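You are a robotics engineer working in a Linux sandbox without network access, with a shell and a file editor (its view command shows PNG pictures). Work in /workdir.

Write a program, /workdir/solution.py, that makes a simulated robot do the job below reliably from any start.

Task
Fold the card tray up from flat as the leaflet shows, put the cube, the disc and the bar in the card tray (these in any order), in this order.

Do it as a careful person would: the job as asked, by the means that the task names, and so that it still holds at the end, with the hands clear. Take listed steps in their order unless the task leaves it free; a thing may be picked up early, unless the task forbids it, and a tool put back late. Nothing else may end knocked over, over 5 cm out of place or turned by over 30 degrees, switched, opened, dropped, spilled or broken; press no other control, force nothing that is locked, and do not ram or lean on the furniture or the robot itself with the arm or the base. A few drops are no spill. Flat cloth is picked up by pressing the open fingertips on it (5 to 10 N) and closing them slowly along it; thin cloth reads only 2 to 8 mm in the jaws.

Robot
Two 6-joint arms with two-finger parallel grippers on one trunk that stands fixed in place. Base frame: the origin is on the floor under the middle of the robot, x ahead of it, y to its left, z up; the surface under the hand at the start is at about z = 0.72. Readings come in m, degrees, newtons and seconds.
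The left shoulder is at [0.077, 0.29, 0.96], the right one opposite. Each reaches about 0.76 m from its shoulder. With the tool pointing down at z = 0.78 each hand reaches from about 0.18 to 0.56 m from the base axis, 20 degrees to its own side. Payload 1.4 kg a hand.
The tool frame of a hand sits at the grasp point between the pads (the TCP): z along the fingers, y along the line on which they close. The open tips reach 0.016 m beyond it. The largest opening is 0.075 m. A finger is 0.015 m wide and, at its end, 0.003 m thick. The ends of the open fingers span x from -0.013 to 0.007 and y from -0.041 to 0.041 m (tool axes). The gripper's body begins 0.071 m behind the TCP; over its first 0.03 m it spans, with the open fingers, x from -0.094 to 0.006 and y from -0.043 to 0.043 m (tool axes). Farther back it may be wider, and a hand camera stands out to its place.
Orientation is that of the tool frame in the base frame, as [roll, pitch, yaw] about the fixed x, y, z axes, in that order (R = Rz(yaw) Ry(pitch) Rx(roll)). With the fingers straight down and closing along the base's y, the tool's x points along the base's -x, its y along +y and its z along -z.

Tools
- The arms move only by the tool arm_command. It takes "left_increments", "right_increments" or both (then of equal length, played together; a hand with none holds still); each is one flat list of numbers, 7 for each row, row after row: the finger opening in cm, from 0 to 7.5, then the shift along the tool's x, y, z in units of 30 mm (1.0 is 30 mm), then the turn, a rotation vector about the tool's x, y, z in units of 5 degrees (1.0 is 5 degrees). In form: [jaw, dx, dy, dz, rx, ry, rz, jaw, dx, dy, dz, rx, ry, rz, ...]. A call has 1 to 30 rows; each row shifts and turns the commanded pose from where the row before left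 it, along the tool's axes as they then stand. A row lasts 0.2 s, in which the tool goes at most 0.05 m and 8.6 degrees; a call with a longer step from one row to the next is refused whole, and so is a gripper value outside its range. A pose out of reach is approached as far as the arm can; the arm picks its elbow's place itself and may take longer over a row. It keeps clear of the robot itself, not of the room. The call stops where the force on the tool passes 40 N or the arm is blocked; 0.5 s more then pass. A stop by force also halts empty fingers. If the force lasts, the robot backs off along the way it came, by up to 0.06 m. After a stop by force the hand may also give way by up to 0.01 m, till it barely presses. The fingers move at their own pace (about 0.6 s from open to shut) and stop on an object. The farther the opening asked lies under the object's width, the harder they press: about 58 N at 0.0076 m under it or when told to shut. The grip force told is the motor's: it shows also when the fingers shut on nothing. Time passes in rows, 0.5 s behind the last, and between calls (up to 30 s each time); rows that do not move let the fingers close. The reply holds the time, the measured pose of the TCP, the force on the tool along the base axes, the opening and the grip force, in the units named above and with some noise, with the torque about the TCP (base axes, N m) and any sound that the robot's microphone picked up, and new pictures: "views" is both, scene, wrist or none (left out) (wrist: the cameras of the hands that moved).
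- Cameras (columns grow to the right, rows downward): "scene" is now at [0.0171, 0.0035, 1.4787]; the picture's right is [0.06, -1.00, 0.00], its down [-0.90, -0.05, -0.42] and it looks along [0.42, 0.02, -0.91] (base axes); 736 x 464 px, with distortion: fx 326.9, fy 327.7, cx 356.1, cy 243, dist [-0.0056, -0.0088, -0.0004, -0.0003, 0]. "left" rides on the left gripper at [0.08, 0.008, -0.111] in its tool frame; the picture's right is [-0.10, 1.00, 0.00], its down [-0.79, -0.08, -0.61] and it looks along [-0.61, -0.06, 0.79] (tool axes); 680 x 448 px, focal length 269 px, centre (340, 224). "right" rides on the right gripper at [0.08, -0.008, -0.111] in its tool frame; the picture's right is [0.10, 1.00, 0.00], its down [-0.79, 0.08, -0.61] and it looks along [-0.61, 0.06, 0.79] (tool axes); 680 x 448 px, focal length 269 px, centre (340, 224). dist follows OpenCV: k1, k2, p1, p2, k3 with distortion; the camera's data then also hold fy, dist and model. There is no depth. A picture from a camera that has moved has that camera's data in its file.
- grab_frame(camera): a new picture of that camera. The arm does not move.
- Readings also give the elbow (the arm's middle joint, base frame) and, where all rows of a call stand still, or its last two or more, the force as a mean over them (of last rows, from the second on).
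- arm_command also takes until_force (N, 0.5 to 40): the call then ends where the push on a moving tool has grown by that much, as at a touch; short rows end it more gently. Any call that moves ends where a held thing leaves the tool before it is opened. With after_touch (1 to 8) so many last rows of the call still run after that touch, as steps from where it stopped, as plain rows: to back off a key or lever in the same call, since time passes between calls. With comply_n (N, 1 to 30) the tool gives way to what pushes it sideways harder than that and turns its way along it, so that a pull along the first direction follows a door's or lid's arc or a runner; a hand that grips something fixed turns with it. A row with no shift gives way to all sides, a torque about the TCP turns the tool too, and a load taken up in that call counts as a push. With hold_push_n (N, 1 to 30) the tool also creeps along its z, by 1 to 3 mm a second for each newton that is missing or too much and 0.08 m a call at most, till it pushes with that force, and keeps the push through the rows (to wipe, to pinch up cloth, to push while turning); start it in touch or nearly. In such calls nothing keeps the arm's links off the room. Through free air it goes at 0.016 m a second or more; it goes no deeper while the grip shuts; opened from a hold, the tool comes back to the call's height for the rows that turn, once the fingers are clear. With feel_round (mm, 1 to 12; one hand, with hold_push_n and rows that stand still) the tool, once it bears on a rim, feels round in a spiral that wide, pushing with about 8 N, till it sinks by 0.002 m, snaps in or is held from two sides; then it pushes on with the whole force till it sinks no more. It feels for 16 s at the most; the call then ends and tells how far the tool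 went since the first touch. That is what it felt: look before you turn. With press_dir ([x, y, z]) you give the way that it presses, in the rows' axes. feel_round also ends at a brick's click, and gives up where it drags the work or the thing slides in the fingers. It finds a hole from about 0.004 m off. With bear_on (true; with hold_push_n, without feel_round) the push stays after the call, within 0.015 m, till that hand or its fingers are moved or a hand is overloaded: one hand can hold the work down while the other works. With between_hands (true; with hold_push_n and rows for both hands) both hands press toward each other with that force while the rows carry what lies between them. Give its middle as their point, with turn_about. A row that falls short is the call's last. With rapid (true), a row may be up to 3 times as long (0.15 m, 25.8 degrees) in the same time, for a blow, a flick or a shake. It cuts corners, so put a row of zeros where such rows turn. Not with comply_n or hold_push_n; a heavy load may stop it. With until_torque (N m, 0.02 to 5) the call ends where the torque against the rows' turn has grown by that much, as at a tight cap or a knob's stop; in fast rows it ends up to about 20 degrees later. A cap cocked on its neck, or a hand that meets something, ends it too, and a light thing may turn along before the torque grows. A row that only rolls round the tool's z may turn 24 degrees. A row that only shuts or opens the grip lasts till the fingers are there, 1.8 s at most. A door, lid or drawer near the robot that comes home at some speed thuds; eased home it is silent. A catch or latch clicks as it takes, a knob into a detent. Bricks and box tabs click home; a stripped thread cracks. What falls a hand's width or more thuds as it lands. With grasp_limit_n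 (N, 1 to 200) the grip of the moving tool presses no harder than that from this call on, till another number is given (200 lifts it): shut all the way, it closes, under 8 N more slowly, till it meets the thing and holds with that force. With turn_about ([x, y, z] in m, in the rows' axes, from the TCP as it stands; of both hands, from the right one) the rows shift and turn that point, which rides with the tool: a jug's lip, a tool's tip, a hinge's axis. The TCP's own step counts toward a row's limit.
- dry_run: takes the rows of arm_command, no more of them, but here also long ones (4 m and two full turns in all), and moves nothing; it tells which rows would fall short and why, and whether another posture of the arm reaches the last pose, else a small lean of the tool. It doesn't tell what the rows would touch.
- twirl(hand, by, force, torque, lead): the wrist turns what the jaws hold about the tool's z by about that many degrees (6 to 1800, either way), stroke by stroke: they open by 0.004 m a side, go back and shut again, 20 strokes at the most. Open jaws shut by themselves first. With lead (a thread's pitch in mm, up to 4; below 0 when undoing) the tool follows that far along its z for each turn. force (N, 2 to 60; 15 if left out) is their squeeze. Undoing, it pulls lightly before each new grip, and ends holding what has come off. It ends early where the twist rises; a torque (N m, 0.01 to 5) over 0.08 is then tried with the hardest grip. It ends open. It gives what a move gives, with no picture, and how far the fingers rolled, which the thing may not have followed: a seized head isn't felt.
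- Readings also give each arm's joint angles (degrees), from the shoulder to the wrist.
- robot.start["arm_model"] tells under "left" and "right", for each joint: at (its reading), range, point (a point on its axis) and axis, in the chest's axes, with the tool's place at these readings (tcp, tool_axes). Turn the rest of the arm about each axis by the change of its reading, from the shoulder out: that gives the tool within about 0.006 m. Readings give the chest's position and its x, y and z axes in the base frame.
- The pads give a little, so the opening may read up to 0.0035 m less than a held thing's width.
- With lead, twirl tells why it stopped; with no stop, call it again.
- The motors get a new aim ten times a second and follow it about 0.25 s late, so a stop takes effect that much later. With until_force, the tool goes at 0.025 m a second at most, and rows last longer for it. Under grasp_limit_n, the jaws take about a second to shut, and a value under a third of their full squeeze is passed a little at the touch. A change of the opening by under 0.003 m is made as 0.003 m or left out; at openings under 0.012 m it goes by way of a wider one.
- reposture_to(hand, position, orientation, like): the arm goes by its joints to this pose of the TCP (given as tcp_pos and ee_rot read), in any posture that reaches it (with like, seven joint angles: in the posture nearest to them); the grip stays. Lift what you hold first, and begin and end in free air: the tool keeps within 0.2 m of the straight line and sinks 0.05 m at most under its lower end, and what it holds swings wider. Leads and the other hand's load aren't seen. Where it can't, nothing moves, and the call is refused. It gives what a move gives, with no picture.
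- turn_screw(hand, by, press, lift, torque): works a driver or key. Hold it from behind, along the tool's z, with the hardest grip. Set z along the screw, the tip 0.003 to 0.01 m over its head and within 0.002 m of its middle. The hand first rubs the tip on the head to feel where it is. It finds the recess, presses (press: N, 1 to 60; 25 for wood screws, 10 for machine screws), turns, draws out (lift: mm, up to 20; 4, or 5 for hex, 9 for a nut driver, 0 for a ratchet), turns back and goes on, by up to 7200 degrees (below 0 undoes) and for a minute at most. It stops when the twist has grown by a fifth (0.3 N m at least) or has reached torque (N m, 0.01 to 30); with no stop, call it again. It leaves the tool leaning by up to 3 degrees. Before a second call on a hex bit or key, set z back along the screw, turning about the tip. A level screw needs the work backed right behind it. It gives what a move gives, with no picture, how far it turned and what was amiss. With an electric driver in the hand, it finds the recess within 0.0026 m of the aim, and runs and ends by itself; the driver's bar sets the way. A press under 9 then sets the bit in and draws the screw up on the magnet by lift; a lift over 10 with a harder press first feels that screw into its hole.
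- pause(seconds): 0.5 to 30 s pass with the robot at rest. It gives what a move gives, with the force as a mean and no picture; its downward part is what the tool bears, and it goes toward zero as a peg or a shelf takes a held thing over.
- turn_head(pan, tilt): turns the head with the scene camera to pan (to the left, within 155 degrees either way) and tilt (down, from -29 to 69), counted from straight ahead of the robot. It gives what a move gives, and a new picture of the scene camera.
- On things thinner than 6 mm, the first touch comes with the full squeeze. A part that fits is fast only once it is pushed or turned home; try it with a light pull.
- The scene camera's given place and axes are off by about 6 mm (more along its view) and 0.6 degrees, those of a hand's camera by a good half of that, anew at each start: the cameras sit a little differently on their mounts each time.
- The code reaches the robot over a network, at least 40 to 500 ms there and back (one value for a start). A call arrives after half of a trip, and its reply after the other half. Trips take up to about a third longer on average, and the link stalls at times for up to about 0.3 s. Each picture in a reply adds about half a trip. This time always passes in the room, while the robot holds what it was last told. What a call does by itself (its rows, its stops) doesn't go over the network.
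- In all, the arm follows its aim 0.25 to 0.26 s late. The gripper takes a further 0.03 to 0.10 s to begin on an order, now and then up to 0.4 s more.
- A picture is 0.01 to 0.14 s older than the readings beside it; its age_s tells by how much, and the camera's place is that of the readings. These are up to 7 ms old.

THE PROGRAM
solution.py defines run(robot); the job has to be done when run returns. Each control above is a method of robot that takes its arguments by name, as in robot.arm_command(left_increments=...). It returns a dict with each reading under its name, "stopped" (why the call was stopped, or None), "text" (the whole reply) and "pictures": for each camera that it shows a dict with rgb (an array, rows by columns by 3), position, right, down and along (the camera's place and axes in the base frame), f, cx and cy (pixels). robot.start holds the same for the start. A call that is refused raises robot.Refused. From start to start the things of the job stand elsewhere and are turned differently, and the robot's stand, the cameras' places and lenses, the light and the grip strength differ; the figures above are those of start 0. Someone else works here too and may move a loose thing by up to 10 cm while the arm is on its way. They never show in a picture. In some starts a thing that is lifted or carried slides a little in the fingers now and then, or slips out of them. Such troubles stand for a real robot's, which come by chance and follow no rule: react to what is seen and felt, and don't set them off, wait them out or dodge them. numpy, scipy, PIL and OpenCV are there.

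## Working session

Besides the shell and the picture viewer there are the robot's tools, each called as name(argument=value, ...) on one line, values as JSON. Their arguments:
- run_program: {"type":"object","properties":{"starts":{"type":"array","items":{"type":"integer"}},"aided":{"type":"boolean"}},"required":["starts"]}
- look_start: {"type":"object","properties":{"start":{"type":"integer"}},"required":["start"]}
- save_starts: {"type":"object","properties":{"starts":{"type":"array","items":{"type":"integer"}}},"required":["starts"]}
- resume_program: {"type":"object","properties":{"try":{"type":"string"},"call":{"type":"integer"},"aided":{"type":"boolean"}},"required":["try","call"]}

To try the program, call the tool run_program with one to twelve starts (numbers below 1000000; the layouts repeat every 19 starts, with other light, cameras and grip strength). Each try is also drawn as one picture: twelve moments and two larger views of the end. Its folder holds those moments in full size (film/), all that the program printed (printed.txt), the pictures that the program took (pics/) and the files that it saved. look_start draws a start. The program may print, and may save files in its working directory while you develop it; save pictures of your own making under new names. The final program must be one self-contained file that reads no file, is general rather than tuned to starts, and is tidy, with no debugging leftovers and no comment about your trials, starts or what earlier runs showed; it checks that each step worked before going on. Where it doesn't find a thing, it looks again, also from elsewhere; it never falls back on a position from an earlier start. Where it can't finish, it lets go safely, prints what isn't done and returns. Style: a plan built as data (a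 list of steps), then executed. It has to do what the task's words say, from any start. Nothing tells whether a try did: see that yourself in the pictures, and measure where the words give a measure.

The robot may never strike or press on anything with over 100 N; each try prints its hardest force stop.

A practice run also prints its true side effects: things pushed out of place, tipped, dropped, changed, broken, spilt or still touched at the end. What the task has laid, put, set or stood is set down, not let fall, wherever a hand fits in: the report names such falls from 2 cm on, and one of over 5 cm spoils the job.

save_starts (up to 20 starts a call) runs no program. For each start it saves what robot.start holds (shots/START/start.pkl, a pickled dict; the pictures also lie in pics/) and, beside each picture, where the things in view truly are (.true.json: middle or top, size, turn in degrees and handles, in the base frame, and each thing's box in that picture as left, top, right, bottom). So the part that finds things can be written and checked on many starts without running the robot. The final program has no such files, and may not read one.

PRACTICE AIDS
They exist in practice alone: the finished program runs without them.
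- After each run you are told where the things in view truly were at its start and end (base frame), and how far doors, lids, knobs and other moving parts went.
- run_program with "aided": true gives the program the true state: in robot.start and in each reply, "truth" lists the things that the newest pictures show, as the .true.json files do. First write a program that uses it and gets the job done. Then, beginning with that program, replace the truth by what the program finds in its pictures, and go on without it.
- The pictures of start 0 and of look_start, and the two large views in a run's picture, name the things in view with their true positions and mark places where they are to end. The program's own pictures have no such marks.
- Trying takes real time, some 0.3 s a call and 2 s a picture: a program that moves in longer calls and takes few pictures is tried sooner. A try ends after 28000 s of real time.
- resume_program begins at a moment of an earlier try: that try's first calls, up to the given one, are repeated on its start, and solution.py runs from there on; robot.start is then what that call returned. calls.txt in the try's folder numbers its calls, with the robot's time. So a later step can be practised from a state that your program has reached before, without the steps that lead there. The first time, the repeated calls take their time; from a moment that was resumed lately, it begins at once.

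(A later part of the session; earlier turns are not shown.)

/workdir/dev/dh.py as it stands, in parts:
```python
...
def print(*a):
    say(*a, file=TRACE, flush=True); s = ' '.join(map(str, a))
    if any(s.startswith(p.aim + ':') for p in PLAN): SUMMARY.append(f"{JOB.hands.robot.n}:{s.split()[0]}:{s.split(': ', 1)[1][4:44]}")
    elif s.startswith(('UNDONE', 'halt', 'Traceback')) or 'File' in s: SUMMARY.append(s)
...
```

run_program(starts=[138,139,140,141,142,143,144,145,146,147,148,149], aided=false)

```text
start 138: the program ran to its end; ended at 1862 s after 616 calls; force stops 0; side effects: none; picture: runs/104_start138/film.png
truly, at the start (base frame, m): card tray middle [0.341, -0.108, 0.721], turned -114.0 degrees; cube middle [0.679, -0.058, 0.736], turned -138.0 degrees; card tray inside top [0.345, -0.11, 0.723], turned -114.0 degrees; disc middle [0.563, 0.054, 0.73], turned 159.0 degrees; bar middle [0.652, 0.169, 0.729], turned 110.0 degrees; card tray back wall middle [0.421, -0.145, 0.721], turned to 0.0 degrees (shut 90.0, open 0.0); card tray left inner wall middle [0.417, 0.059, 0.721], turned to 0.0 degrees (shut 90.0, open 0.0); card tray right outer wall middle [0.289, -0.222, 0.721], turned to 0.0 degrees (shut 90.0, open 0.0); card tray right back ear middle [0.37, -0.255, 0.721], turned to 0.0 degrees (shut 90.0, open 0.0); card tray left wall top middle [0.405, 0.033, 0.721], turned to 0.0 degrees (shut 90.0, open 0.0); card tray left front ear middle [0.313, 0.039, 0.721], turned to 0.0 degrees (shut 90.0, open 0.0); card tray right wall top middle [0.277, -0.249, 0.721], turned to 0.0 degrees (shut 90.0, open 0.0); card tray front wall middle [0.261, -0.072, 0.721], turned to 0.0 degrees (shut 90.0, open 0.0); card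 tray left outer wall middle [0.393, 0.005, 0.721], turned to 0.0 degrees (shut 90.0, open 0.0); leaflet middle [0.527, -0.32, 0.853], turned -138.0 degrees; card tray right front ear middle [0.212, -0.184, 0.721], turned to 0.0 degrees (shut 90.0, open 0.0)
truly, at the end (base frame, m): card tray middle [0.41, -0.04, 0.721], turned -103.0 degrees; cube middle [0.403, -0.088, 0.739], turned -116.0 degrees; card tray inside top [0.414, -0.041, 0.723], turned -103.0 degrees; disc middle [0.415, 0.008, 0.733], turned 148.0 degrees; bar middle [0.41, -0.043, 0.732], turned 77.0 degrees; black hose plug middle [0.174, -0.518, 0.727], turned 45.0 degrees; black air hose middle [0.076, -0.421, 0.724]; red hose plug middle [0.148, -0.558, 0.727], turned 45.0 degrees; red air hose middle [0.043, -0.453, 0.724]; yellow hose plug middle [0.115, -0.592, 0.727], turned 45.0 degrees; yellow air hose middle [0.01, -0.486, 0.724]; black hose plug middle [-0.022, -0.322, 0.727], turned -135.0 degrees; card tray left front ear middle [0.399, 0.06, 0.747], turned to 89.5 degrees (shut 90.0, open 0.0); leaflet middle [0.527, -0.32, 0.853], turned -138.0 degrees; card tray left wall top middle [0.432, 0.053, 0.774], turned to 92.2 degrees (shut 90.0, open 0.0); card tray right wall top middle [0.388, -0.133, 0.774], turned to 92.5 degrees (shut 90.0, open 0.0)
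truly, parts that move: card tray back wall turns from 90 (shut) to 0 (open) degrees: 0 at the start, 0 to 144.5 on the way, 89.4 at the end; card tray left inner wall turns from 90 (shut) to 0 (open) degrees: 0 at the start, -0.1 to 109.5 on the way, 87 at the end; card tray right outer wall turns from 90 (shut) to 0 (open) degrees: 0 at the start, -0.1 to 90.5 on the way, 89.5 at the end; card tray right back ear turns from 90 (shut) to 0 (open) degrees: 0 at the start, -18.2 to 151.8 on the way, 89.5 at the end; card tray left wall top turns from 90 (shut) to 0 (open) degrees: 0 at the start, -0.1 to 93.6 on the way, 92.2 at the end; card tray left front ear turns from 90 (shut) to 0 (open) degrees: 0 at the start, -19.5 to 151.7 on the way, 89.5 at the end; card tray right wall top turns from 90 (shut) to 0 (open) degrees: 0 at the start, 0 to 93.9 on the way, 92.5 at the end; card tray front wall turns from 90 (shut) to 0 (open) degrees: 0 at the start, 0 to 145 on the way, 90.1 at the end
The tray is folded and holds the three parts.

start 139: the program ran to its end; ended at 1399 s after 503 calls; force stops 0; side effects: none; picture: runs/104_start139/film.png
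truly, at the start (base frame, m): card tray middle [0.404, -0.052, 0.721], turned -149.0 degrees; cube middle [0.55, 0.197, 0.736], turned -84.0 degrees; card tray inside top [0.406, -0.055, 0.723], turned -149.0 degrees; disc middle [0.613, 0.104, 0.73], turned 138.0 degrees; bar middle [0.645, 0.204, 0.729], turned 64.0 degrees; card tray right outer wall middle [0.297, -0.116, 0.721], turned to 0.0 degrees (shut 90.0, open 0.0); card tray right front ear middle [0.255, -0.04, 0.721], turned to 0.0 degrees (shut 90.0, open 0.0); card tray right wall top middle [0.271, -0.131, 0.721], turned to 0.0 degrees (shut 90.0, open 0.0); card tray front wall middle [0.359, 0.024, 0.721], turned to 0.0 degrees (shut 90.0, open 0.0); card tray right inner wall middle [0.246, -0.146, 0.721], turned to 0.0 degrees (shut 90.0, open 0.0); card tray right back ear middle [0.344, -0.189, 0.721], turned to 0.0 degrees (shut 90.0, open 0.0); card tray back wall middle [0.449, -0.127, 0.721], turned to 0.0 degrees (shut 90.0, open 0.0); card tray left outer wall middle [0.512, 0.012, 0.721], turned to 0.0 degrees (shut 90.0, open 0.0); card tray left front ear middle [0.465, 0.085, 0.721], turned to 0.0 degrees (shut 90.0, open 0.0); card tray left back ear middle [0.553, -0.064, 0.721], turned to 0.0 degrees (shut 90.0, open 0.0); card tray left wall top middle [0.537, 0.028, 0.721], turned to 0.0 degrees (shut 90.0, open 0.0)
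truly, at the end (base frame, m): card tray middle [0.406, -0.035, 0.721], turned -89.0 degrees; cube middle [0.405, -0.081, 0.739], turned -89.0 degrees; card tray inside top [0.41, -0.035, 0.723], turned -89.0 degrees; disc middle [0.407, 0.009, 0.733], turned -161.0 degrees; bar middle [0.413, -0.04, 0.732], turned 76.0 degrees; black hose plug middle [0.21, -0.483, 0.727], turned 45.0 degrees; black air hose middle [0.111, -0.385, 0.724]; red air hose middle [0.078, -0.418, 0.724]; red hose plug middle [0.183, -0.523, 0.727], turned 45.0 degrees; yellow air hose middle [0.046, -0.451, 0.724]; yellow hose plug middle [0.15, -0.556, 0.727], turned 45.0 degrees; card tray left wall top middle [0.404, 0.06, 0.774], turned to 92.4 degrees (shut 90.0, open 0.0); black hose plug middle [0.014, -0.287, 0.727], turned -135.0 degrees; card tray left outer wall middle [0.404, 0.063, 0.748], turned to 89.5 degrees (shut 90.0, open 0.0); card tray left inner wall middle [0.404, 0.056, 0.748], turned to 86.8 degrees (shut 90.0, open 0.0); card tray right wall top middle [0.407, -0.131, 0.774], turned to 90.6 degrees (shut 90.0, open 0.0)
truly, parts that move: card tray right outer wall turns from 90 (shut) to 0 (open) degrees: 0 at the start, -0.1 to 90.6 on the way, 89.5 at the end; card tray right front ear turns from 90 (shut) to 0 (open) degrees: 0 at the start, -17.2 to 153.1 on the way, 89.5 at the end; card tray right wall top turns from 90 (shut) to 0 (open) degrees: 0 at the start, 0 to 92.2 on the way, 90.6 at the end; card tray front wall turns from 90 (shut) to 0 (open) degrees: 0 at the start, 0 to 144.1 on the way, 90 at the end; card tray right inner wall turns from 90 (shut) to 0 (open) degrees: 0 at the start, 0 to 111.8 on the way, 88.6 at the end; card tray right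 back ear turns from 90 (shut) to 0 (open) degrees: 0 at the start, -11.6 to 151.7 on the way, 89.5 at the end; card tray back wall turns from 90 (shut) to 0 (open) degrees: 0 at the start, 0 to 142 on the way, 89.4 at the end; card tray left outer wall turns from 90 (shut) to 0 (open) degrees: 0 at the start, -0.1 to 90.5 on the way, 89.5 at the end
The tray is folded and holds the three parts.

start 140: the program ran to its end; ended at 1402 s after 495 calls; force stops 1, the hardest at 40 N; side effects: none; picture: runs/104_start140/film.png
truly, at the start (base frame, m): card tray middle [0.304, -0.135, 0.721], turned -102.0 degrees; cube middle [0.416, 0.141, 0.736], turned -155.0 degrees; card tray inside top [0.308, -0.136, 0.723], turned -102.0 degrees; disc middle [0.509, 0.099, 0.73], turned 11.0 degrees; bar middle [0.584, 0.133, 0.729], turned 64.0 degrees; card tray back wall middle [0.391, -0.153, 0.721], turned to 0.0 degrees (shut 90.0, open 0.0); card tray left inner wall middle [0.343, 0.045, 0.721], turned to 0.0 degrees (shut 90.0, open 0.0); card tray right back ear middle [0.364, -0.272, 0.721], turned to 0.0 degrees (shut 90.0, open 0.0); card tray left wall top middle [0.337, 0.016, 0.721], turned to 0.0 degrees (shut 90.0, open 0.0); card tray right outer wall middle [0.279, -0.257, 0.721], turned to 0.0 degrees (shut 90.0, open 0.0); card tray left outer wall middle [0.33, -0.013, 0.721], turned to 0.0 degrees (shut 90.0, open 0.0); card tray right wall top middle [0.272, -0.287, 0.721], turned to 0.0 degrees (shut 90.0, open 0.0); card tray left back ear middle [0.415, -0.034, 0.721], turned to 0.0 degrees (shut 90.0, open 0.0); card tray front wall middle [0.218, -0.117, 0.721], turned to 0.0 degrees (shut 90.0, open 0.0); card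 tray right inner wall middle [0.266, -0.315, 0.721], turned to 0.0 degrees (shut 90.0, open 0.0); card tray left front ear middle [0.245, 0.002, 0.721], turned to 0.0 degrees (shut 90.0, open 0.0)
truly, at the end (base frame, m): card tray middle [0.352, -0.12, 0.721], turned 88.0 degrees; cube middle [0.349, -0.165, 0.739], turned -166.0 degrees; card tray inside top [0.348, -0.12, 0.723], turned 88.0 degrees; disc middle [0.366, -0.07, 0.733], turned 14.0 degrees; bar middle [0.352, -0.118, 0.732], turned 73.0 degrees; card tray left wall top middle [0.349, -0.215, 0.774], turned to 93.0 degrees (shut 90.0, open 0.0); card tray left back ear middle [0.315, -0.214, 0.746], turned to 89.5 degrees (shut 90.0, open 0.0); black hose plug middle [0.174, -0.518, 0.727], turned 45.0 degrees; black air hose middle [0.076, -0.421, 0.724]; card tray left outer wall middle [0.349, -0.218, 0.748], turned to 89.5 degrees (shut 90.0, open 0.0); card tray left inner wall middle [0.349, -0.211, 0.748], turned to 86.3 degrees (shut 90.0, open 0.0); card tray left front ear middle [0.383, -0.216, 0.747], turned to 89.5 degrees (shut 90.0, open 0.0); red hose plug middle [0.148, -0.558, 0.727], turned 45.0 degrees; red air hose middle [0.043, -0.453, 0.724]; card tray back wall middle [0.291, -0.118, 0.748], turned to 90.6 degrees (shut 90.0, open 0.0); yellow hose plug middle [0.115, -0.592, 0.727], turned 45.0 degrees
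truly, parts that move: card tray back wall turns from 90 (shut) to 0 (open) degrees: 0 at the start, 0 to 145.7 on the way, 90.6 at the end; card tray left inner wall turns from 90 (shut) to 0 (open) degrees: 0 at the start, 0 to 108.4 on the way, 86.3 at the end; card tray right back ear turns from 90 (shut) to 0 (open) degrees: 0 at the start, -21.3 to 152.2 on the way, 89.5 at the end; card tray left wall top turns from 90 (shut) to 0 (open) degrees: 0 at the start, 0 to 94.3 on the way, 93 at the end; card tray right outer wall turns from 90 (shut) to 0 (open) degrees: 0 at the start, -0.1 to 90.5 on the way, 89.5 at the end; card tray left outer wall turns from 90 (shut) to 0 (open) degrees: 0 at the start, -0.1 to 90.5 on the way, 89.5 at the end; card tray right wall top turns from 90 (shut) to 0 (open) degrees: 0 at the start, 0 to 93.8 on the way, 92.4 at the end; card tray left back ear turns from 90 (shut) to 0 (open) degrees: 0 at the start, -21.3 to 151.1 on the way, 89.5 at the end
stand the long walls up: the right arm was held up: stopped in row 1 (right hand): the force on the tool passed its limit at 40 N (the readings are from after the stop); the commanded pose is now the measured one
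The tray is folded and holds the three parts.

start 141: the program ran to its end; ended at 1624 s after 541 calls; force stops 0; side effects: none; picture: runs/104_start141/film.png
truly, at the start (base frame, m): card tray middle [0.332, -0.21, 0.721], turned -168.0 degrees; cube middle [0.449, -0.019, 0.736], turned -158.0 degrees; card tray inside top [0.333, -0.214, 0.723], turned -168.0 degrees; disc middle [0.633, -0.083, 0.73], turned -103.0 degrees; bar middle [0.725, -0.117, 0.729], turned 109.0 degrees; card tray back wall middle [0.35, -0.296, 0.721], turned to 0.0 degrees (shut 90.0, open 0.0); card tray right outer wall middle [0.21, -0.235, 0.721], turned to 0.0 degrees (shut 90.0, open 0.0); card tray right back ear middle [0.231, -0.32, 0.721], turned to 0.0 degrees (shut 90.0, open 0.0); card tray right wall top middle [0.181, -0.242, 0.721], turned to 0.0 degrees (shut 90.0, open 0.0); card tray front wall middle [0.314, -0.123, 0.721], turned to 0.0 degrees (shut 90.0, open 0.0); card tray right inner wall middle [0.152, -0.248, 0.721], turned to 0.0 degrees (shut 90.0, open 0.0); card tray right front ear middle [0.195, -0.15, 0.721], turned to 0.0 degrees (shut 90.0, open 0.0); card tray left back ear middle [0.469, -0.269, 0.721], turned to 0.0 degrees (shut 90.0, open 0.0); card tray left outer wall middle [0.454, -0.184, 0.721], turned to 0.0 degrees (shut 90.0, open 0.0); card tray left front ear middle [0.434, -0.1, 0.721], turned to 0.0 degrees (shut 90.0, open 0.0); card tray left wall top middle [0.484, -0.178, 0.721], turned to 0.0 degrees (shut 90.0, open 0.0)
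truly, at the end (base frame, m): card tray middle [0.369, -0.197, 0.721], turned 100.0 degrees; cube middle [0.358, -0.154, 0.739], turned -170.0 degrees; card tray inside top [0.365, -0.198, 0.723], turned 100.0 degrees; disc middle [0.372, -0.243, 0.733], turned -130.0 degrees; bar middle [0.372, -0.199, 0.732], turned 100.0 degrees; card tray left wall top middle [0.386, -0.291, 0.774], turned to 91.1 degrees (shut 90.0, open 0.0); card tray left back ear middle [0.352, -0.297, 0.747], turned to 89.5 degrees (shut 90.0, open 0.0); card tray left outer wall middle [0.386, -0.294, 0.748], turned to 89.5 degrees (shut 90.0, open 0.0); card tray left inner wall middle [0.385, -0.287, 0.748], turned to 88.1 degrees (shut 90.0, open 0.0); card tray back wall middle [0.308, -0.208, 0.748], turned to 89.9 degrees (shut 90.0, open 0.0); black air hose middle [0.111, -0.527, 0.724]; card tray left front ear middle [0.42, -0.284, 0.747], turned to 89.5 degrees (shut 90.0, open 0.0); red air hose middle [0.078, -0.559, 0.724]; black hose plug middle [0.21, -0.624, 0.727], turned 45.0 degrees; card tray front wall middle [0.43, -0.186, 0.748], turned to 89.4 degrees (shut 90.0, open 0.0); card tray right wall top middle [0.352, -0.103, 0.774], turned to 92.1 degrees (shut 90.0, open 0.0)
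truly, parts that move: card tray back wall turns from 90 (shut) to 0 (open) degrees: 0 at the start, 0 to 144.8 on the way, 89.9 at the end; card tray right outer wall turns from 90 (shut) to 0 (open) degrees: 0 at the start, -2.9 to 90.5 on the way, 89.5 at the end; card tray right back ear turns from 90 (shut) to 0 (open) degrees: 0 at the start, -19 to 151.9 on the way, 89.5 at the end; card tray right wall top turns from 90 (shut) to 0 (open) degrees: 0 at the start, -0.7 to 93.8 on the way, 92.1 at the end; card tray front wall turns from 90 (shut) to 0 (open) degrees: 0 at the start, 0 to 145.2 on the way, 89.4 at the end; card tray right inner wall turns from 90 (shut) to 0 (open) degrees: 0 at the start, -0.4 to 110.7 on the way, 87.1 at the end; card tray right front ear turns from 90 (shut) to 0 (open) degrees: 0 at the start, -20.1 to 152.9 on the way, 89.5 at the end; card tray left back ear turns from 90 (shut) to 0 (open) degrees: 0 at the start, -19 to 152.4 on the way, 89.5 at the end
put the disc in the tray: the right arm was held up: stopped in row 4 (right hand): the held thing left the tool; the commanded pose is now the measured one
The tray is folded and holds the three parts.

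start 142: the program ran to its end; ended at 1650 s after 590 calls; force stops 0; side effects: none; picture: runs/104_start142/film.png
truly, at the start (base frame, m): card tray middle [0.442, -0.201, 0.721], turned -99.0 degrees; cube middle [0.531, 0.044, 0.736], turned 74.0 degrees; card tray inside top [0.446, -0.202, 0.723], turned -99.0 degrees; disc middle [0.392, 0.056, 0.73], turned -127.0 degrees; bar middle [0.65, -0.151, 0.729], turned 107.0 degrees; card tray front wall middle [0.355, -0.187, 0.721], turned to 0.0 degrees (shut 90.0, open 0.0); card tray right front ear middle [0.337, -0.308, 0.721], turned to 0.0 degrees (shut 90.0, open 0.0); card tray left front ear middle [0.377, -0.067, 0.721], turned to 0.0 degrees (shut 90.0, open 0.0); card tray right outer wall middle [0.422, -0.325, 0.721], turned to 0.0 degrees (shut 90.0, open 0.0); card tray right wall top middle [0.417, -0.354, 0.721], turned to 0.0 degrees (shut 90.0, open 0.0); card tray right inner wall middle [0.413, -0.383, 0.721], turned to 0.0 degrees (shut 90.0, open 0.0); card tray back wall middle [0.529, -0.215, 0.721], turned to 0.0 degrees (shut 90.0, open 0.0); card tray right back ear middle [0.508, -0.336, 0.721], turned to 0.0 degrees (shut 90.0, open 0.0); card tray left inner wall middle [0.472, -0.019, 0.721], turned to 0.0 degrees (shut 90.0, open 0.0); card tray left wall top middle [0.468, -0.048, 0.721], turned to 0.0 degrees (shut 90.0, open 0.0); card tray left outer wall middle [0.463, -0.078, 0.721], turned to 0.0 degrees (shut 90.0, open 0.0)
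truly, at the end (base frame, m): card tray middle [0.424, -0.179, 0.721], turned 69.0 degrees; cube middle [0.409, -0.23, 0.739], turned 85.0 degrees; card tray inside top [0.42, -0.177, 0.723], turned 69.0 degrees; disc middle [0.441, -0.127, 0.733], turned -120.0 degrees; bar middle [0.433, -0.179, 0.732], turned 83.0 degrees; card tray left wall top middle [0.389, -0.267, 0.774], turned to 92.6 degrees (shut 90.0, open 0.0); card tray left back ear middle [0.357, -0.255, 0.747], turned to 89.5 degrees (shut 90.0, open 0.0); card tray left outer wall middle [0.388, -0.27, 0.748], turned to 89.5 degrees (shut 90.0, open 0.0); card tray left inner wall middle [0.391, -0.264, 0.748], turned to 86.6 degrees (shut 90.0, open 0.0); black air hose middle [0.04, -0.527, 0.724]; card tray back wall middle [0.367, -0.156, 0.748], turned to 90.3 degrees (shut 90.0, open 0.0); black hose plug middle [0.139, -0.624, 0.727], turned 45.0 degrees; leaflet middle [0.552, -0.475, 0.853], turned -145.0 degrees; red air hose middle [0.008, -0.559, 0.724]; card tray front wall middle [0.481, -0.201, 0.748], turned to 89.4 degrees (shut 90.0, open 0.0); red hose plug middle [0.113, -0.664, 0.727], turned 45.0 degrees
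truly, parts that move: card tray front wall turns from 90 (shut) to 0 (open) degrees: 0 at the start, 0 to 144.3 on the way, 89.4 at the end; card tray right front ear turns from 90 (shut) to 0 (open) degrees: 0 at the start, -17.8 to 152 on the way, 89.5 at the end; card tray left front ear turns from 90 (shut) to 0 (open) degrees: 0 at the start, -17.8 to 151 on the way, 89.5 at the end; card tray right outer wall turns from 90 (shut) to 0 (open) degrees: 0 at the start, -0.1 to 90.5 on the way, 89.5 at the end; card tray right wall top turns from 90 (shut) to 0 (open) degrees: 0 at the start, 0 to 93.8 on the way, 92.2 at the end; card tray right inner wall turns from 90 (shut) to 0 (open) degrees: 0 at the start, 0 to 110.5 on the way, 87 at the end; card tray back wall turns from 90 (shut) to 0 (open) degrees: 0 at the start, 0 to 143.1 on the way, 90.3 at the end; card tray right back ear turns from 90 (shut) to 0 (open) degrees: 0 at the start, -14 to 151.1 on the way, 89.5 at the end
put the disc in the tray: the right hand does not hold what it should
The tray is folded and holds the three parts.

start 143: the program ran to its end; ended at 1682 s after 562 calls; force stops 1, the hardest at 40 N; side effects: none; picture: runs/104_start143/film.png
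truly, at the start (base frame, m): card tray middle [0.384, -0.102, 0.721], turned -132.0 degrees; cube middle [0.686, -0.085, 0.736], turned 31.0 degrees; card tray inside top [0.387, -0.105, 0.723], turned -132.0 degrees; disc middle [0.667, 0.176, 0.73], turned -100.0 degrees; bar middle [0.578, 0.118, 0.729], turned -167.0 degrees; card tray right outer wall middle [0.3, -0.195, 0.721], turned to 0.0 degrees (shut 90.0, open 0.0); card tray back wall middle [0.45, -0.161, 0.721], turned to 0.0 degrees (shut 90.0, open 0.0); card tray right back ear middle [0.367, -0.251, 0.721], turned to 0.0 degrees (shut 90.0, open 0.0); card tray right wall top middle [0.28, -0.217, 0.721], turned to 0.0 degrees (shut 90.0, open 0.0); card tray front wall middle [0.319, -0.043, 0.721], turned to 0.0 degrees (shut 90.0, open 0.0); card tray right front ear middle [0.238, -0.135, 0.721], turned to 0.0 degrees (shut 90.0, open 0.0); card tray right inner wall middle [0.261, -0.239, 0.721], turned to 0.0 degrees (shut 90.0, open 0.0); card tray left front ear middle [0.402, 0.047, 0.721], turned to 0.0 degrees (shut 90.0, open 0.0); card tray left outer wall middle [0.468, -0.009, 0.721], turned to 0.0 degrees (shut 90.0, open 0.0); card tray left back ear middle [0.53, -0.07, 0.721], turned to 0.0 degrees (shut 90.0, open 0.0); card tray left inner wall middle [0.508, 0.034, 0.721], turned to 0.0 degrees (shut 90.0, open 0.0)
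truly, at the end (base frame, m): card tray middle [0.427, -0.065, 0.721], turned -101.0 degrees; cube middle [0.416, -0.114, 0.739], turned 65.0 degrees; card tray inside top [0.431, -0.066, 0.723], turned -101.0 degrees; disc middle [0.435, -0.013, 0.733], turned -51.0 degrees; bar middle [0.422, -0.062, 0.732], turned -114.0 degrees; black air hose middle [0.182, -0.456, 0.724]; red air hose middle [0.149, -0.489, 0.724]; yellow air hose middle [0.116, -0.521, 0.724]; black hose plug middle [0.28, -0.553, 0.727], turned 45.0 degrees; red hose plug middle [0.254, -0.594, 0.727], turned 45.0 degrees; card tray right wall top middle [0.409, -0.159, 0.774], turned to 92.4 degrees (shut 90.0, open 0.0); yellow hose plug middle [0.221, -0.627, 0.727], turned 45.0 degrees; card tray right outer wall middle [0.409, -0.162, 0.748], turned to 89.5 degrees (shut 90.0, open 0.0); card tray right inner wall middle [0.41, -0.155, 0.748], turned to 86.9 degrees (shut 90.0, open 0.0); card tray left wall top middle [0.444, 0.028, 0.774], turned to 92.4 degrees (shut 90.0, open 0.0); card tray left outer wall middle [0.445, 0.032, 0.748], turned to 89.5 degrees (shut 90.0, open 0.0)
truly, parts that move: card tray right outer wall turns from 90 (shut) to 0 (open) degrees: 0 at the start, -0.1 to 90.5 on the way, 89.5 at the end; card tray back wall turns from 90 (shut) to 0 (open) degrees: 0 at the start, 0 to 145.4 on the way, 89.4 at the end; card tray right back ear turns from 90 (shut) to 0 (open) degrees: 0 at the start, -20.6 to 152.1 on the way, 89.5 at the end; card tray right wall top turns from 90 (shut) to 0 (open) degrees: 0 at the start, -0.1 to 93.9 on the way, 92.4 at the end; card tray front wall turns from 90 (shut) to 0 (open) degrees: 0 at the start, 0 to 144.4 on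 the way, 89 at the end; card tray right front ear turns from 90 (shut) to 0 (open) degrees: 0 at the start, -18 to 151.4 on the way, 89.5 at the end; card tray right inner wall turns from 90 (shut) to 0 (open) degrees: 0 at the start, -0.1 to 110.4 on the way, 86.9 at the end; card tray left front ear turns from 90 (shut) to 0 (open) degrees: 0 at the start, -18 to 153 on the way, 89.5 at the end
stand the long walls up: the right arm was held up: stopped in row 1 (right hand): the force on the tool passed its limit at 40 N (the readings are from after the stop); the commanded pose is now the measured one
The tray is folded and holds the three parts.

start 144: the program ran to its end; ended at 1555 s after 526 calls; force stops 0; side effects: none; picture: runs/104_start144/film.png
truly, at the start (base frame, m): card tray middle [0.292, -0.041, 0.721], turned -131.0 degrees; cube middle [0.522, 0.077, 0.736], turned 147.0 degrees; card tray inside top [0.295, -0.044, 0.723], turned -131.0 degrees; disc middle [0.678, 0.117, 0.73], turned 105.0 degrees; bar middle [0.479, 0.188, 0.729], turned -76.0 degrees; card tray back wall middle [0.358, -0.1, 0.721], turned to 0.0 degrees (shut 90.0, open 0.0); card tray right back ear middle [0.276, -0.19, 0.721], turned to 0.0 degrees (shut 90.0, open 0.0); card tray right outer wall middle [0.209, -0.135, 0.721], turned to 0.0 degrees (shut 90.0, open 0.0); card tray right wall top middle [0.189, -0.157, 0.721], turned to 0.0 degrees (shut 90.0, open 0.0); card tray front wall middle [0.226, 0.017, 0.721], turned to 0.0 degrees (shut 90.0, open 0.0); card tray left back ear middle [0.438, -0.007, 0.721], turned to 0.0 degrees (shut 90.0, open 0.0); card tray right inner wall middle [0.17, -0.179, 0.721], turned to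 0.0 degrees (shut 90.0, open 0.0); card tray left outer wall middle [0.375, 0.052, 0.721], turned to 0.0 degrees (shut 90.0, open 0.0); card tray right front ear middle [0.146, -0.075, 0.721], turned to 0.0 degrees (shut 90.0, open 0.0); card tray left front ear middle [0.308, 0.108, 0.721], turned to 0.0 degrees (shut 90.0, open 0.0); card tray left wall top middle [0.394, 0.075, 0.721], turned to 0.0 degrees (shut 90.0, open 0.0)
truly, at the end (base frame, m): card tray middle [0.375, -0.053, 0.721], turned 79.0 degrees; cube middle [0.366, -0.101, 0.739], turned 139.0 degrees; card tray inside top [0.371, -0.052, 0.723], turned 79.0 degrees; disc middle [0.386, -0.005, 0.733], turned 94.0 degrees; bar middle [0.376, -0.053, 0.732], turned -102.0 degrees; black hose plug middle [0.174, -0.518, 0.727], turned 45.0 degrees; black air hose middle [0.076, -0.421, 0.724]; red hose plug middle [0.148, -0.558, 0.727], turned 45.0 degrees; red air hose middle [0.043, -0.453, 0.724]; card tray left wall top middle [0.357, -0.146, 0.774], turned to 92.5 degrees (shut 90.0, open 0.0); card tray right back ear middle [0.359, 0.047, 0.747], turned to 89.5 degrees (shut 90.0, open 0.0); card tray right wall top middle [0.393, 0.041, 0.774], turned to 92.4 degrees (shut 90.0, open 0.0); card tray left back ear middle [0.323, -0.14, 0.747], turned to 89.5 degrees (shut 90.0, open 0.0); card tray left outer wall middle [0.357, -0.15, 0.748], turned to 89.5 degrees (shut 90.0, open 0.0); yellow hose plug middle [0.115, -0.592, 0.727], turned 45.0 degrees; yellow air hose middle [0.01, -0.486, 0.724]
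truly, parts that move: card tray back wall turns from 90 (shut) to 0 (open) degrees: 0 at the start, 0 to 145.2 on the way, 89.4 at the end; card tray right back ear turns from 90 (shut) to 0 (open) degrees: 0 at the start, -20.1 to 152.1 on the way, 89.5 at the end; card tray right outer wall turns from 90 (shut) to 0 (open) degrees: 0 at the start, -0.1 to 90.5 on the way, 89.5 at the end; card tray right wall top turns from 90 (shut) to 0 (open) degrees: 0 at the start, -0.1 to 93.9 on the way, 92.4 at the end; card tray front wall turns from 90 (shut) to 0 (open) degrees: 0 at the start, 0 to 144.4 on the way, 90.1 at the end; card tray left back ear turns from 90 (shut) to 0 (open) degrees: 0 at the start, -20.1 to 151.1 on the way, 89.5 at the end; card tray right inner wall turns from 90 (shut) to 0 (open) degrees: 0 at the start, 0 to 110.7 on the way, 86.8 at the end; card tray left outer wall turns from 90 (shut) to 0 (open) degrees: 0 at the start, -0.1 to 90.5 on the way, 89.5 at the end
The tray is folded and holds the three parts.

start 145: the program ran to its end; ended at 1564 s after 553 calls; force stops 0; side effects: none; picture: runs/104_start145/film.png
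truly, at the start (base frame, m): card tray middle [0.323, -0.147, 0.721], turned -164.0 degrees; cube middle [0.542, 0.105, 0.736], turned 125.0 degrees; card tray inside top [0.324, -0.151, 0.723], turned -164.0 degrees; disc middle [0.644, -0.122, 0.73], turned 100.0 degrees; bar middle [0.735, -0.018, 0.729], turned -149.0 degrees; card tray back wall middle [0.347, -0.232, 0.721], turned to 0.0 degrees (shut 90.0, open 0.0); card tray left front ear middle [0.417, -0.03, 0.721], turned to 0.0 degrees (shut 90.0, open 0.0); card tray front wall middle [0.299, -0.062, 0.721], turned to 0.0 degrees (shut 90.0, open 0.0); card tray right back ear middle [0.229, -0.263, 0.721], turned to 0.0 degrees (shut 90.0, open 0.0); card tray left back ear middle [0.464, -0.197, 0.721], turned to 0.0 degrees (shut 90.0, open 0.0); card tray right outer wall middle [0.203, -0.181, 0.721], turned to 0.0 degrees (shut 90.0, open 0.0); card tray left outer wall middle [0.443, -0.113, 0.721], turned to 0.0 degrees (shut 90.0, open 0.0); card tray left wall top middle [0.472, -0.105, 0.721], turned to 0.0 degrees (shut 90.0, open 0.0); card tray right front ear middle [0.182, -0.096, 0.721], turned to 0.0 degrees (shut 90.0, open 0.0); card tray left inner wall middle [0.5, -0.097, 0.721], turned to 0.0 degrees (shut 90.0, open 0.0); leaflet middle [0.585, -0.424, 0.853], turned -137.0 degrees
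truly, at the end (base frame, m): card tray middle [0.385, -0.064, 0.721], turned -97.0 degrees; cube middle [0.379, -0.109, 0.739], turned 129.0 degrees; card tray inside top [0.389, -0.064, 0.723], turned -97.0 degrees; disc middle [0.391, -0.018, 0.733], turned 164.0 degrees; bar middle [0.393, -0.06, 0.732], turned -97.0 degrees; black air hose middle [0.076, -0.491, 0.724]; card tray right wall top middle [0.374, -0.159, 0.774], turned to 92.9 degrees (shut 90.0, open 0.0); card tray right front ear middle [0.34, -0.154, 0.746], turned to 89.5 degrees (shut 90.0, open 0.0); black hose plug middle [0.174, -0.589, 0.727], turned 45.0 degrees; card tray right outer wall middle [0.374, -0.162, 0.748], turned to 89.5 degrees (shut 90.0, open 0.0); card tray right inner wall middle [0.375, -0.155, 0.748], turned to 86.3 degrees (shut 90.0, open 0.0); card tray left wall top middle [0.396, 0.031, 0.774], turned to 92.5 degrees (shut 90.0, open 0.0); red air hose middle [0.043, -0.524, 0.724]; card tray left outer wall middle [0.397, 0.034, 0.748], turned to 89.5 degrees (shut 90.0, open 0.0); card tray left inner wall middle [0.396, 0.027, 0.748], turned to 86.7 degrees (shut 90.0, open 0.0); red hose plug middle [0.148, -0.629, 0.727], turned 45.0 degrees
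truly, parts that move: card tray back wall turns from 90 (shut) to 0 (open) degrees: 0 at the start, 0 to 145.7 on the way, 89.3 at the end; card tray left front ear turns from 90 (shut) to 0 (open) degrees: 0 at the start, -14.9 to 151.4 on the way, 89.5 at the end; card tray front wall turns from 90 (shut) to 0 (open) degrees: 0 at the start, 0 to 143.5 on the way, 90.5 at the end; card tray right back ear turns from 90 (shut) to 0 (open) degrees: 0 at the start, -21.4 to 151.7 on the way, 89.5 at the end; card tray left back ear turns from 90 (shut) to 0 (open) degrees: 0 at the start, -21.4 to 151.6 on the way, 89.5 at the end; card tray right outer wall turns from 90 (shut) to 0 (open) degrees: 0 at the start, -0.1 to 90.5 on the way, 89.5 at the end; card tray left outer wall turns from 90 (shut) to 0 (open) degrees: 0 at the start, -0.1 to 90.5 on the way, 89.5 at the end; card tray left wall top turns from 90 (shut) to 0 (open) degrees: 0 at the start, -0.1 to 93.9 on the way, 92.5 at the end
put the disc in the tray: the right hand does not hold what it should
The tray is folded and holds the three parts.

start 146: the program ran to its end; ended at 1678 s after 526 calls; force stops 0; side effects: none; picture: runs/104_start146/film.png
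truly, at the start (base frame, m): card tray middle [0.358, -0.118, 0.721], turned -133.0 degrees; cube middle [0.568, 0.022, 0.736], turned -164.0 degrees; card tray inside top [0.361, -0.121, 0.723], turned -133.0 degrees; disc middle [0.504, 0.112, 0.73], turned -119.0 degrees; bar middle [0.638, 0.109, 0.729], turned -79.0 degrees; card tray back wall middle [0.423, -0.178, 0.721], turned to 0.0 degrees (shut 90.0, open 0.0); card tray front wall middle [0.293, -0.059, 0.721], turned to 0.0 degrees (shut 90.0, open 0.0); card tray right outer wall middle [0.273, -0.21, 0.721], turned to 0.0 degrees (shut 90.0, open 0.0); card tray right back ear middle [0.339, -0.267, 0.721], turned to 0.0 degrees (shut 90.0, open 0.0); card tray left outer wall middle [0.443, -0.026, 0.721], turned to 0.0 degrees (shut 90.0, open 0.0); card tray right wall top middle [0.253, -0.232, 0.721], turned to 0.0 degrees (shut 90.0, open 0.0); card tray left back ear middle [0.505, -0.087, 0.721], turned to 0.0 degrees (shut 90.0, open 0.0); card tray right front ear middle [0.212, -0.149, 0.721], turned to 0.0 degrees (shut 90.0, open 0.0); card tray left wall top middle [0.463, -0.005, 0.721], turned to 0.0 degrees (shut 90.0, open 0.0); card tray right inner wall middle [0.233, -0.254, 0.721], turned to 0.0 degrees (shut 90.0, open 0.0); card tray left front ear middle [0.377, 0.03, 0.721], turned to 0.0 degrees (shut 90.0, open 0.0)
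truly, at the end (base frame, m): card tray middle [0.346, -0.106, 0.721], turned -94.0 degrees; cube middle [0.337, -0.148, 0.739], turned -156.0 degrees; card tray inside top [0.35, -0.106, 0.723], turned -94.0 degrees; disc middle [0.359, -0.056, 0.733], turned -128.0 degrees; bar middle [0.346, -0.101, 0.732], turned -96.0 degrees; black air hose middle [0.111, -0.456, 0.724]; card tray right wall top middle [0.339, -0.201, 0.774], turned to 92.4 degrees (shut 90.0, open 0.0); card tray right front ear middle [0.305, -0.198, 0.746], turned to 89.5 degrees (shut 90.0, open 0.0); black hose plug middle [0.21, -0.553, 0.727], turned 45.0 degrees; card tray right outer wall middle [0.339, -0.204, 0.748], turned to 89.5 degrees (shut 90.0, open 0.0); red air hose middle [0.078, -0.489, 0.724]; card tray right inner wall middle [0.339, -0.197, 0.748], turned to 86.8 degrees (shut 90.0, open 0.0); red hose plug middle [0.183, -0.594, 0.727], turned 45.0 degrees; yellow air hose middle [0.046, -0.521, 0.724]; yellow hose plug middle [0.15, -0.627, 0.727], turned 45.0 degrees; card tray front wall middle [0.285, -0.101, 0.748], turned to 90.6 degrees (shut 90.0, open 0.0)
truly, parts that move: card tray back wall turns from 90 (shut) to 0 (open) degrees: 0 at the start, 0 to 145 on the way, 89.4 at the end; card tray front wall turns from 90 (shut) to 0 (open) degrees: 0 at the start, 0 to 145.2 on the way, 90.6 at the end; card tray right outer wall turns from 90 (shut) to 0 (open) degrees: 0 at the start, -0.1 to 90.5 on the way, 89.5 at the end; card tray right back ear turns from 90 (shut) to 0 (open) degrees: 0 at the start, -19.4 to 152.2 on the way, 89.5 at the end; card tray left outer wall turns from 90 (shut) to 0 (open) degrees: 0 at the start, -0.1 to 90.5 on the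 way, 89.5 at the end; card tray right wall top turns from 90 (shut) to 0 (open) degrees: 0 at the start, 0 to 93.9 on the way, 92.4 at the end; card tray left back ear turns from 90 (shut) to 0 (open) degrees: 0 at the start, -19.4 to 151.9 on the way, 89.5 at the end; card tray right front ear turns from 90 (shut) to 0 (open) degrees: 0 at the start, -20.1 to 153.1 on the way, 89.5 at the end
The tray is folded and holds the three parts.

start 147: the program ran to its end; ended at 1734 s after 591 calls; force stops 0; side effects: none; picture: runs/104_start147/film.png
truly, at the start (base frame, m): card tray middle [0.396, -0.134, 0.721], turned -122.0 degrees; cube middle [0.381, 0.068, 0.736], turned 3.0 degrees; card tray inside top [0.4, -0.136, 0.723], turned -122.0 degrees; disc middle [0.646, 0.028, 0.73], turned -162.0 degrees; bar middle [0.619, -0.156, 0.729], turned -52.0 degrees; card tray left front ear middle [0.387, 0.016, 0.721], turned to 0.0 degrees (shut 90.0, open 0.0); card tray front wall middle [0.322, -0.087, 0.721], turned to 0.0 degrees (shut 90.0, open 0.0); card tray right front ear middle [0.258, -0.192, 0.721], turned to 0.0 degrees (shut 90.0, open 0.0); card tray left outer wall middle [0.462, -0.028, 0.721], turned to 0.0 degrees (shut 90.0, open 0.0); card tray left wall top middle [0.478, -0.002, 0.721], turned to 0.0 degrees (shut 90.0, open 0.0); card tray left inner wall middle [0.494, 0.023, 0.721], turned to 0.0 degrees (shut 90.0, open 0.0); card tray right outer wall middle [0.331, -0.24, 0.721], turned to 0.0 degrees (shut 90.0, open 0.0); card tray right wall top middle [0.315, -0.265, 0.721], turned to 0.0 degrees (shut 90.0, open 0.0); card tray right inner wall middle [0.299, -0.29, 0.721], turned to 0.0 degrees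 (shut 90.0, open 0.0); card tray right back ear middle [0.406, -0.283, 0.721], turned to 0.0 degrees (shut 90.0, open 0.0); card tray back wall middle [0.471, -0.18, 0.721], turned to 0.0 degrees (shut 90.0, open 0.0)
truly, at the end (base frame, m): card tray middle [0.486, -0.042, 0.721], turned -98.0 degrees; cube middle [0.49, 0.006, 0.739], turned 22.0 degrees; card tray inside top [0.49, -0.043, 0.723], turned -98.0 degrees; disc middle [0.466, -0.093, 0.733], turned -165.0 degrees; bar middle [0.484, -0.041, 0.732], turned -83.0 degrees; black hose plug middle [0.139, -0.553, 0.727], turned 45.0 degrees; black air hose middle [0.04, -0.456, 0.724]; red air hose middle [0.008, -0.489, 0.724]; red hose plug middle [0.113, -0.594, 0.727], turned 45.0 degrees; yellow air hose middle [-0.025, -0.521, 0.724]; yellow hose plug middle [0.08, -0.627, 0.727], turned 45.0 degrees; card tray left front ear middle [0.466, 0.057, 0.746], turned to 89.5 degrees (shut 90.0, open 0.0); card tray left wall top middle [0.499, 0.052, 0.774], turned to 92.6 degrees (shut 90.0, open 0.0); red hose plug middle [-0.097, -0.384, 0.727], turned -135.0 degrees; card tray right front ear middle [0.439, -0.132, 0.746], turned to 89.5 degrees (shut 90.0, open 0.0); card tray right wall top middle [0.473, -0.137, 0.774], turned to 92.3 degrees (shut 90.0, open 0.0)
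truly, parts that move: card tray left front ear turns from 90 (shut) to 0 (open) degrees: 0 at the start, -6.7 to 151.2 on the way, 89.5 at the end; card tray front wall turns from 90 (shut) to 0 (open) degrees: 0 at the start, 0 to 139.3 on the way, 90.6 at the end; card tray right front ear turns from 90 (shut) to 0 (open) degrees: 0 at the start, -6.7 to 151.9 on the way, 89.5 at the end; card tray left outer wall turns from 90 (shut) to 0 (open) degrees: 0 at the start, -0.1 to 90.5 on the way, 89.5 at the end; card tray left wall top turns from 90 (shut) to 0 (open) degrees: 0 at the start, -0.1 to 93.9 on the way, 92.6 at the end; card tray left inner wall turns from 90 (shut) to 0 (open) degrees: 0 at the start, 0 to 107.6 on the way, 86.7 at the end; card tray right outer wall turns from 90 (shut) to 0 (open) degrees: 0 at the start, -0.1 to 90.5 on the way, 89.5 at the end; card tray right wall top turns from 90 (shut) to 0 (open) degrees: 0 at the start, 0 to 93.8 on the way, 92.3 at the end
The tray is folded and holds the three parts.

start 148: the program ran to its end; ended at 1613 s after 525 calls; force stops 0; side effects: none; picture: runs/104_start148/film.png
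truly, at the start (base frame, m): card tray middle [0.374, -0.175, 0.721], turned -129.0 degrees; cube middle [0.638, -0.044, 0.736], turned 37.0 degrees; card tray inside top [0.377, -0.177, 0.723], turned -129.0 degrees; disc middle [0.693, 0.094, 0.73], turned -121.0 degrees; bar middle [0.505, 0.056, 0.729], turned 74.0 degrees; card tray front wall middle [0.305, -0.119, 0.721], turned to 0.0 degrees (shut 90.0, open 0.0); card tray right outer wall middle [0.295, -0.272, 0.721], turned to 0.0 degrees (shut 90.0, open 0.0); card tray back wall middle [0.443, -0.23, 0.721], turned to 0.0 degrees (shut 90.0, open 0.0); card tray left front ear middle [0.383, -0.025, 0.721], turned to 0.0 degrees (shut 90.0, open 0.0); card tray right front ear middle [0.23, -0.215, 0.721], turned to 0.0 degrees (shut 90.0, open 0.0); card tray right wall top middle [0.277, -0.295, 0.721], turned to 0.0 degrees (shut 90.0, open 0.0); card tray right back ear middle [0.365, -0.324, 0.721], turned to 0.0 degrees (shut 90.0, open 0.0); card tray left outer wall middle [0.452, -0.077, 0.721], turned to 0.0 degrees (shut 90.0, open 0.0); card tray right inner wall middle [0.258, -0.318, 0.721], turned to 0.0 degrees (shut 90.0, open 0.0); card tray left back ear middle [0.518, -0.134, 0.721], turned to 0.0 degrees (shut 90.0, open 0.0); card tray left wall top middle [0.471, -0.054, 0.721], turned to 0.0 degrees (shut 90.0, open 0.0)
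truly, at the end (base frame, m): card tray middle [0.378, -0.226, 0.721], turned 100.0 degrees; cube middle [0.377, -0.286, 0.744], turned 81.0 degrees; card tray inside top [0.374, -0.227, 0.723], turned 100.0 degrees; disc middle [0.361, -0.177, 0.733], turned -124.0 degrees; bar middle [0.385, -0.232, 0.732], turned 95.0 degrees; card tray left wall top middle [0.394, -0.32, 0.774], turned to 93.5 degrees (shut 90.0, open 0.0); card tray back wall middle [0.317, -0.236, 0.748], turned to 89.4 degrees (shut 90.0, open 0.0); black air hose middle [0.147, -0.491, 0.724]; card tray left outer wall middle [0.395, -0.323, 0.748], turned to 89.5 degrees (shut 90.0, open 0.0); card tray left inner wall middle [0.394, -0.316, 0.748], turned to 85.7 degrees (shut 90.0, open 0.0); red air hose middle [0.114, -0.524, 0.724]; black hose plug middle [0.245, -0.589, 0.727], turned 45.0 degrees; yellow air hose middle [0.081, -0.557, 0.724]; card tray right wall top middle [0.362, -0.132, 0.774], turned to 92.2 degrees (shut 90.0, open 0.0); card tray front wall middle [0.439, -0.215, 0.748], turned to 89.3 degrees (shut 90.0, open 0.0); red hose plug middle [0.219, -0.629, 0.727], turned 45.0 degrees
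truly, parts that move: card tray front wall turns from 90 (shut) to 0 (open) degrees: 0 at the start, 0 to 145.1 on the way, 89.3 at the end; card tray right outer wall turns from 90 (shut) to 0 (open) degrees: 0 at the start, -0.1 to 90.5 on the way, 89.5 at the end; card tray back wall turns from 90 (shut) to 0 (open) degrees: 0 at the start, 0 to 146.2 on the way, 89.4 at the end; card tray left front ear turns from 90 (shut) to 0 (open) degrees: 0 at the start, -19.8 to 151.7 on the way, 89.5 at the end; card tray right front ear turns from 90 (shut) to 0 (open) degrees: 0 at the start, -19.8 to 152 on the way, 89.5 at the end; card tray right wall top turns from 90 (shut) to 0 (open) degrees: 0 at the start, 0 to 93.9 on the way, 92.2 at the end; card tray right back ear turns from 90 (shut) to 0 (open) degrees: 0 at the start, -22.6 to 151.4 on the way, 89.5 at the end; card tray left outer wall turns from 90 (shut) to 0 (open) degrees: 0 at the start, -0.1 to 90 on the way, 89.5 at the end
The tray is folded and holds the three parts.

start 149: the program ran to its end; ended at 1618 s after 546 calls; force stops 0; side effects: none; picture: runs/104_start149/film.png
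truly, at the start (base frame, m): card tray middle [0.449, -0.158, 0.721], turned -158.0 degrees; cube middle [0.55, 0.2, 0.736], turned 175.0 degrees; card tray inside top [0.45, -0.161, 0.723], turned -158.0 degrees; disc middle [0.486, 0.079, 0.73], turned 108.0 degrees; bar middle [0.707, 0.012, 0.729], turned -1.0 degrees; card tray right front ear middle [0.303, -0.122, 0.721], turned to 0.0 degrees (shut 90.0, open 0.0); card tray right outer wall middle [0.332, -0.204, 0.721], turned to 0.0 degrees (shut 90.0, open 0.0); card tray right wall top middle [0.305, -0.215, 0.721], turned to 0.0 degrees (shut 90.0, open 0.0); card tray front wall middle [0.416, -0.076, 0.721], turned to 0.0 degrees (shut 90.0, open 0.0); card tray right inner wall middle [0.277, -0.225, 0.721], turned to 0.0 degrees (shut 90.0, open 0.0); card tray right back ear middle [0.367, -0.283, 0.721], turned to 0.0 degrees (shut 90.0, open 0.0); card tray back wall middle [0.481, -0.24, 0.721], turned to 0.0 degrees (shut 90.0, open 0.0); card tray left front ear middle [0.53, -0.032, 0.721], turned to 0.0 degrees (shut 90.0, open 0.0); card tray left outer wall middle [0.565, -0.112, 0.721], turned to 0.0 degrees (shut 90.0, open 0.0); card tray left wall top middle [0.593, -0.101, 0.721], turned to 0.0 degrees (shut 90.0, open 0.0); card tray left back ear middle [0.594, -0.193, 0.721], turned to 0.0 degrees (shut 90.0, open 0.0)
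truly, at the end (base frame, m): card tray middle [0.374, -0.181, 0.721], turned 91.0 degrees; cube middle [0.374, -0.223, 0.739], turned -165.0 degrees; card tray inside top [0.37, -0.181, 0.723], turned 91.0 degrees; disc middle [0.373, -0.125, 0.733], turned 110.0 degrees; bar middle [0.38, -0.175, 0.732], turned 91.0 degrees; card tray left wall top middle [0.376, -0.276, 0.774], turned to 93.6 degrees (shut 90.0, open 0.0); card tray left back ear middle [0.342, -0.276, 0.746], turned to 89.5 degrees (shut 90.0, open 0.0); black hose plug middle [0.174, -0.518, 0.727], turned 45.0 degrees; card tray left outer wall middle [0.376, -0.279, 0.748], turned to 89.5 degrees (shut 90.0, open 0.0); black air hose middle [0.076, -0.421, 0.724]; card tray left inner wall middle [0.376, -0.272, 0.748], turned to 85.7 degrees (shut 90.0, open 0.0); card tray back wall middle [0.313, -0.182, 0.748], turned to 90.6 degrees (shut 90.0, open 0.0); card tray left front ear middle [0.41, -0.275, 0.747], turned to 89.5 degrees (shut 90.0, open 0.0); red hose plug middle [0.148, -0.558, 0.727], turned 45.0 degrees; red air hose middle [0.043, -0.453, 0.724]; yellow hose plug middle [0.115, -0.591, 0.727], turned 45.0 degrees
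truly, parts that move: card tray right front ear turns from 90 (shut) to 0 (open) degrees: 0 at the start, -18.1 to 152.7 on the way, 89.5 at the end; card tray right outer wall turns from 90 (shut) to 0 (open) degrees: 0 at the start, -0.1 to 90.5 on the way, 89.5 at the end; card tray right wall top turns from 90 (shut) to 0 (open) degrees: 0 at the start, -0.1 to 93.8 on the way, 92.3 at the end; card tray front wall turns from 90 (shut) to 0 (open) degrees: 0 at the start, 0 to 144.4 on the way, 89.4 at the end; card tray right inner wall turns from 90 (shut) to 0 (open) degrees: 0 at the start, -0.1 to 109.8 on the way, 86.9 at the end; card tray right back ear turns from 90 (shut) to 0 (open) degrees: 0 at the start, -16.2 to 149.6 on the way, 89.5 at the end; card tray back wall turns from 90 (shut) to 0 (open) degrees: 0 at the start, 0 to 143.7 on the way, 90.6 at the end; card tray left front ear turns from 90 (shut) to 0 (open) degrees: 0 at the start, -18.1 to 152.1 on the way, 89.5 at the end
The tray is folded and holds the three parts.
```

```bash
cd /workdir/runs/104_start148; ls pics | sort -n | tail -12 | tr '\n' ' '; python - <<'E'
import cv2,glob,numpy as np
F=sorted(glob.glob('pics/*.png'),key=lambda f:int(f.split('/')[-1].split('_')[0]))
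film=cv2.imread('film.png')[600:]
ims=[cv2.resize(cv2.imread(f),(640,420)) for f in F[-2:]]
cv2.imwrite('/workdir/tmp/v148.png',np.vstack([np.clip(np.hstack(ims)*1.4,0,255).astype(np.uint8),film]))
print(F[-2:])
E
```

```text
551_right.json 551_right.png 555_scene.json 555_scene.png 557_right.json 557_right.png 559_right.json 559_right.png 567_right.json 567_right.png 571_scene.json 571_scene.png ['pics/567_right.png', 'pics/571_scene.png']
```

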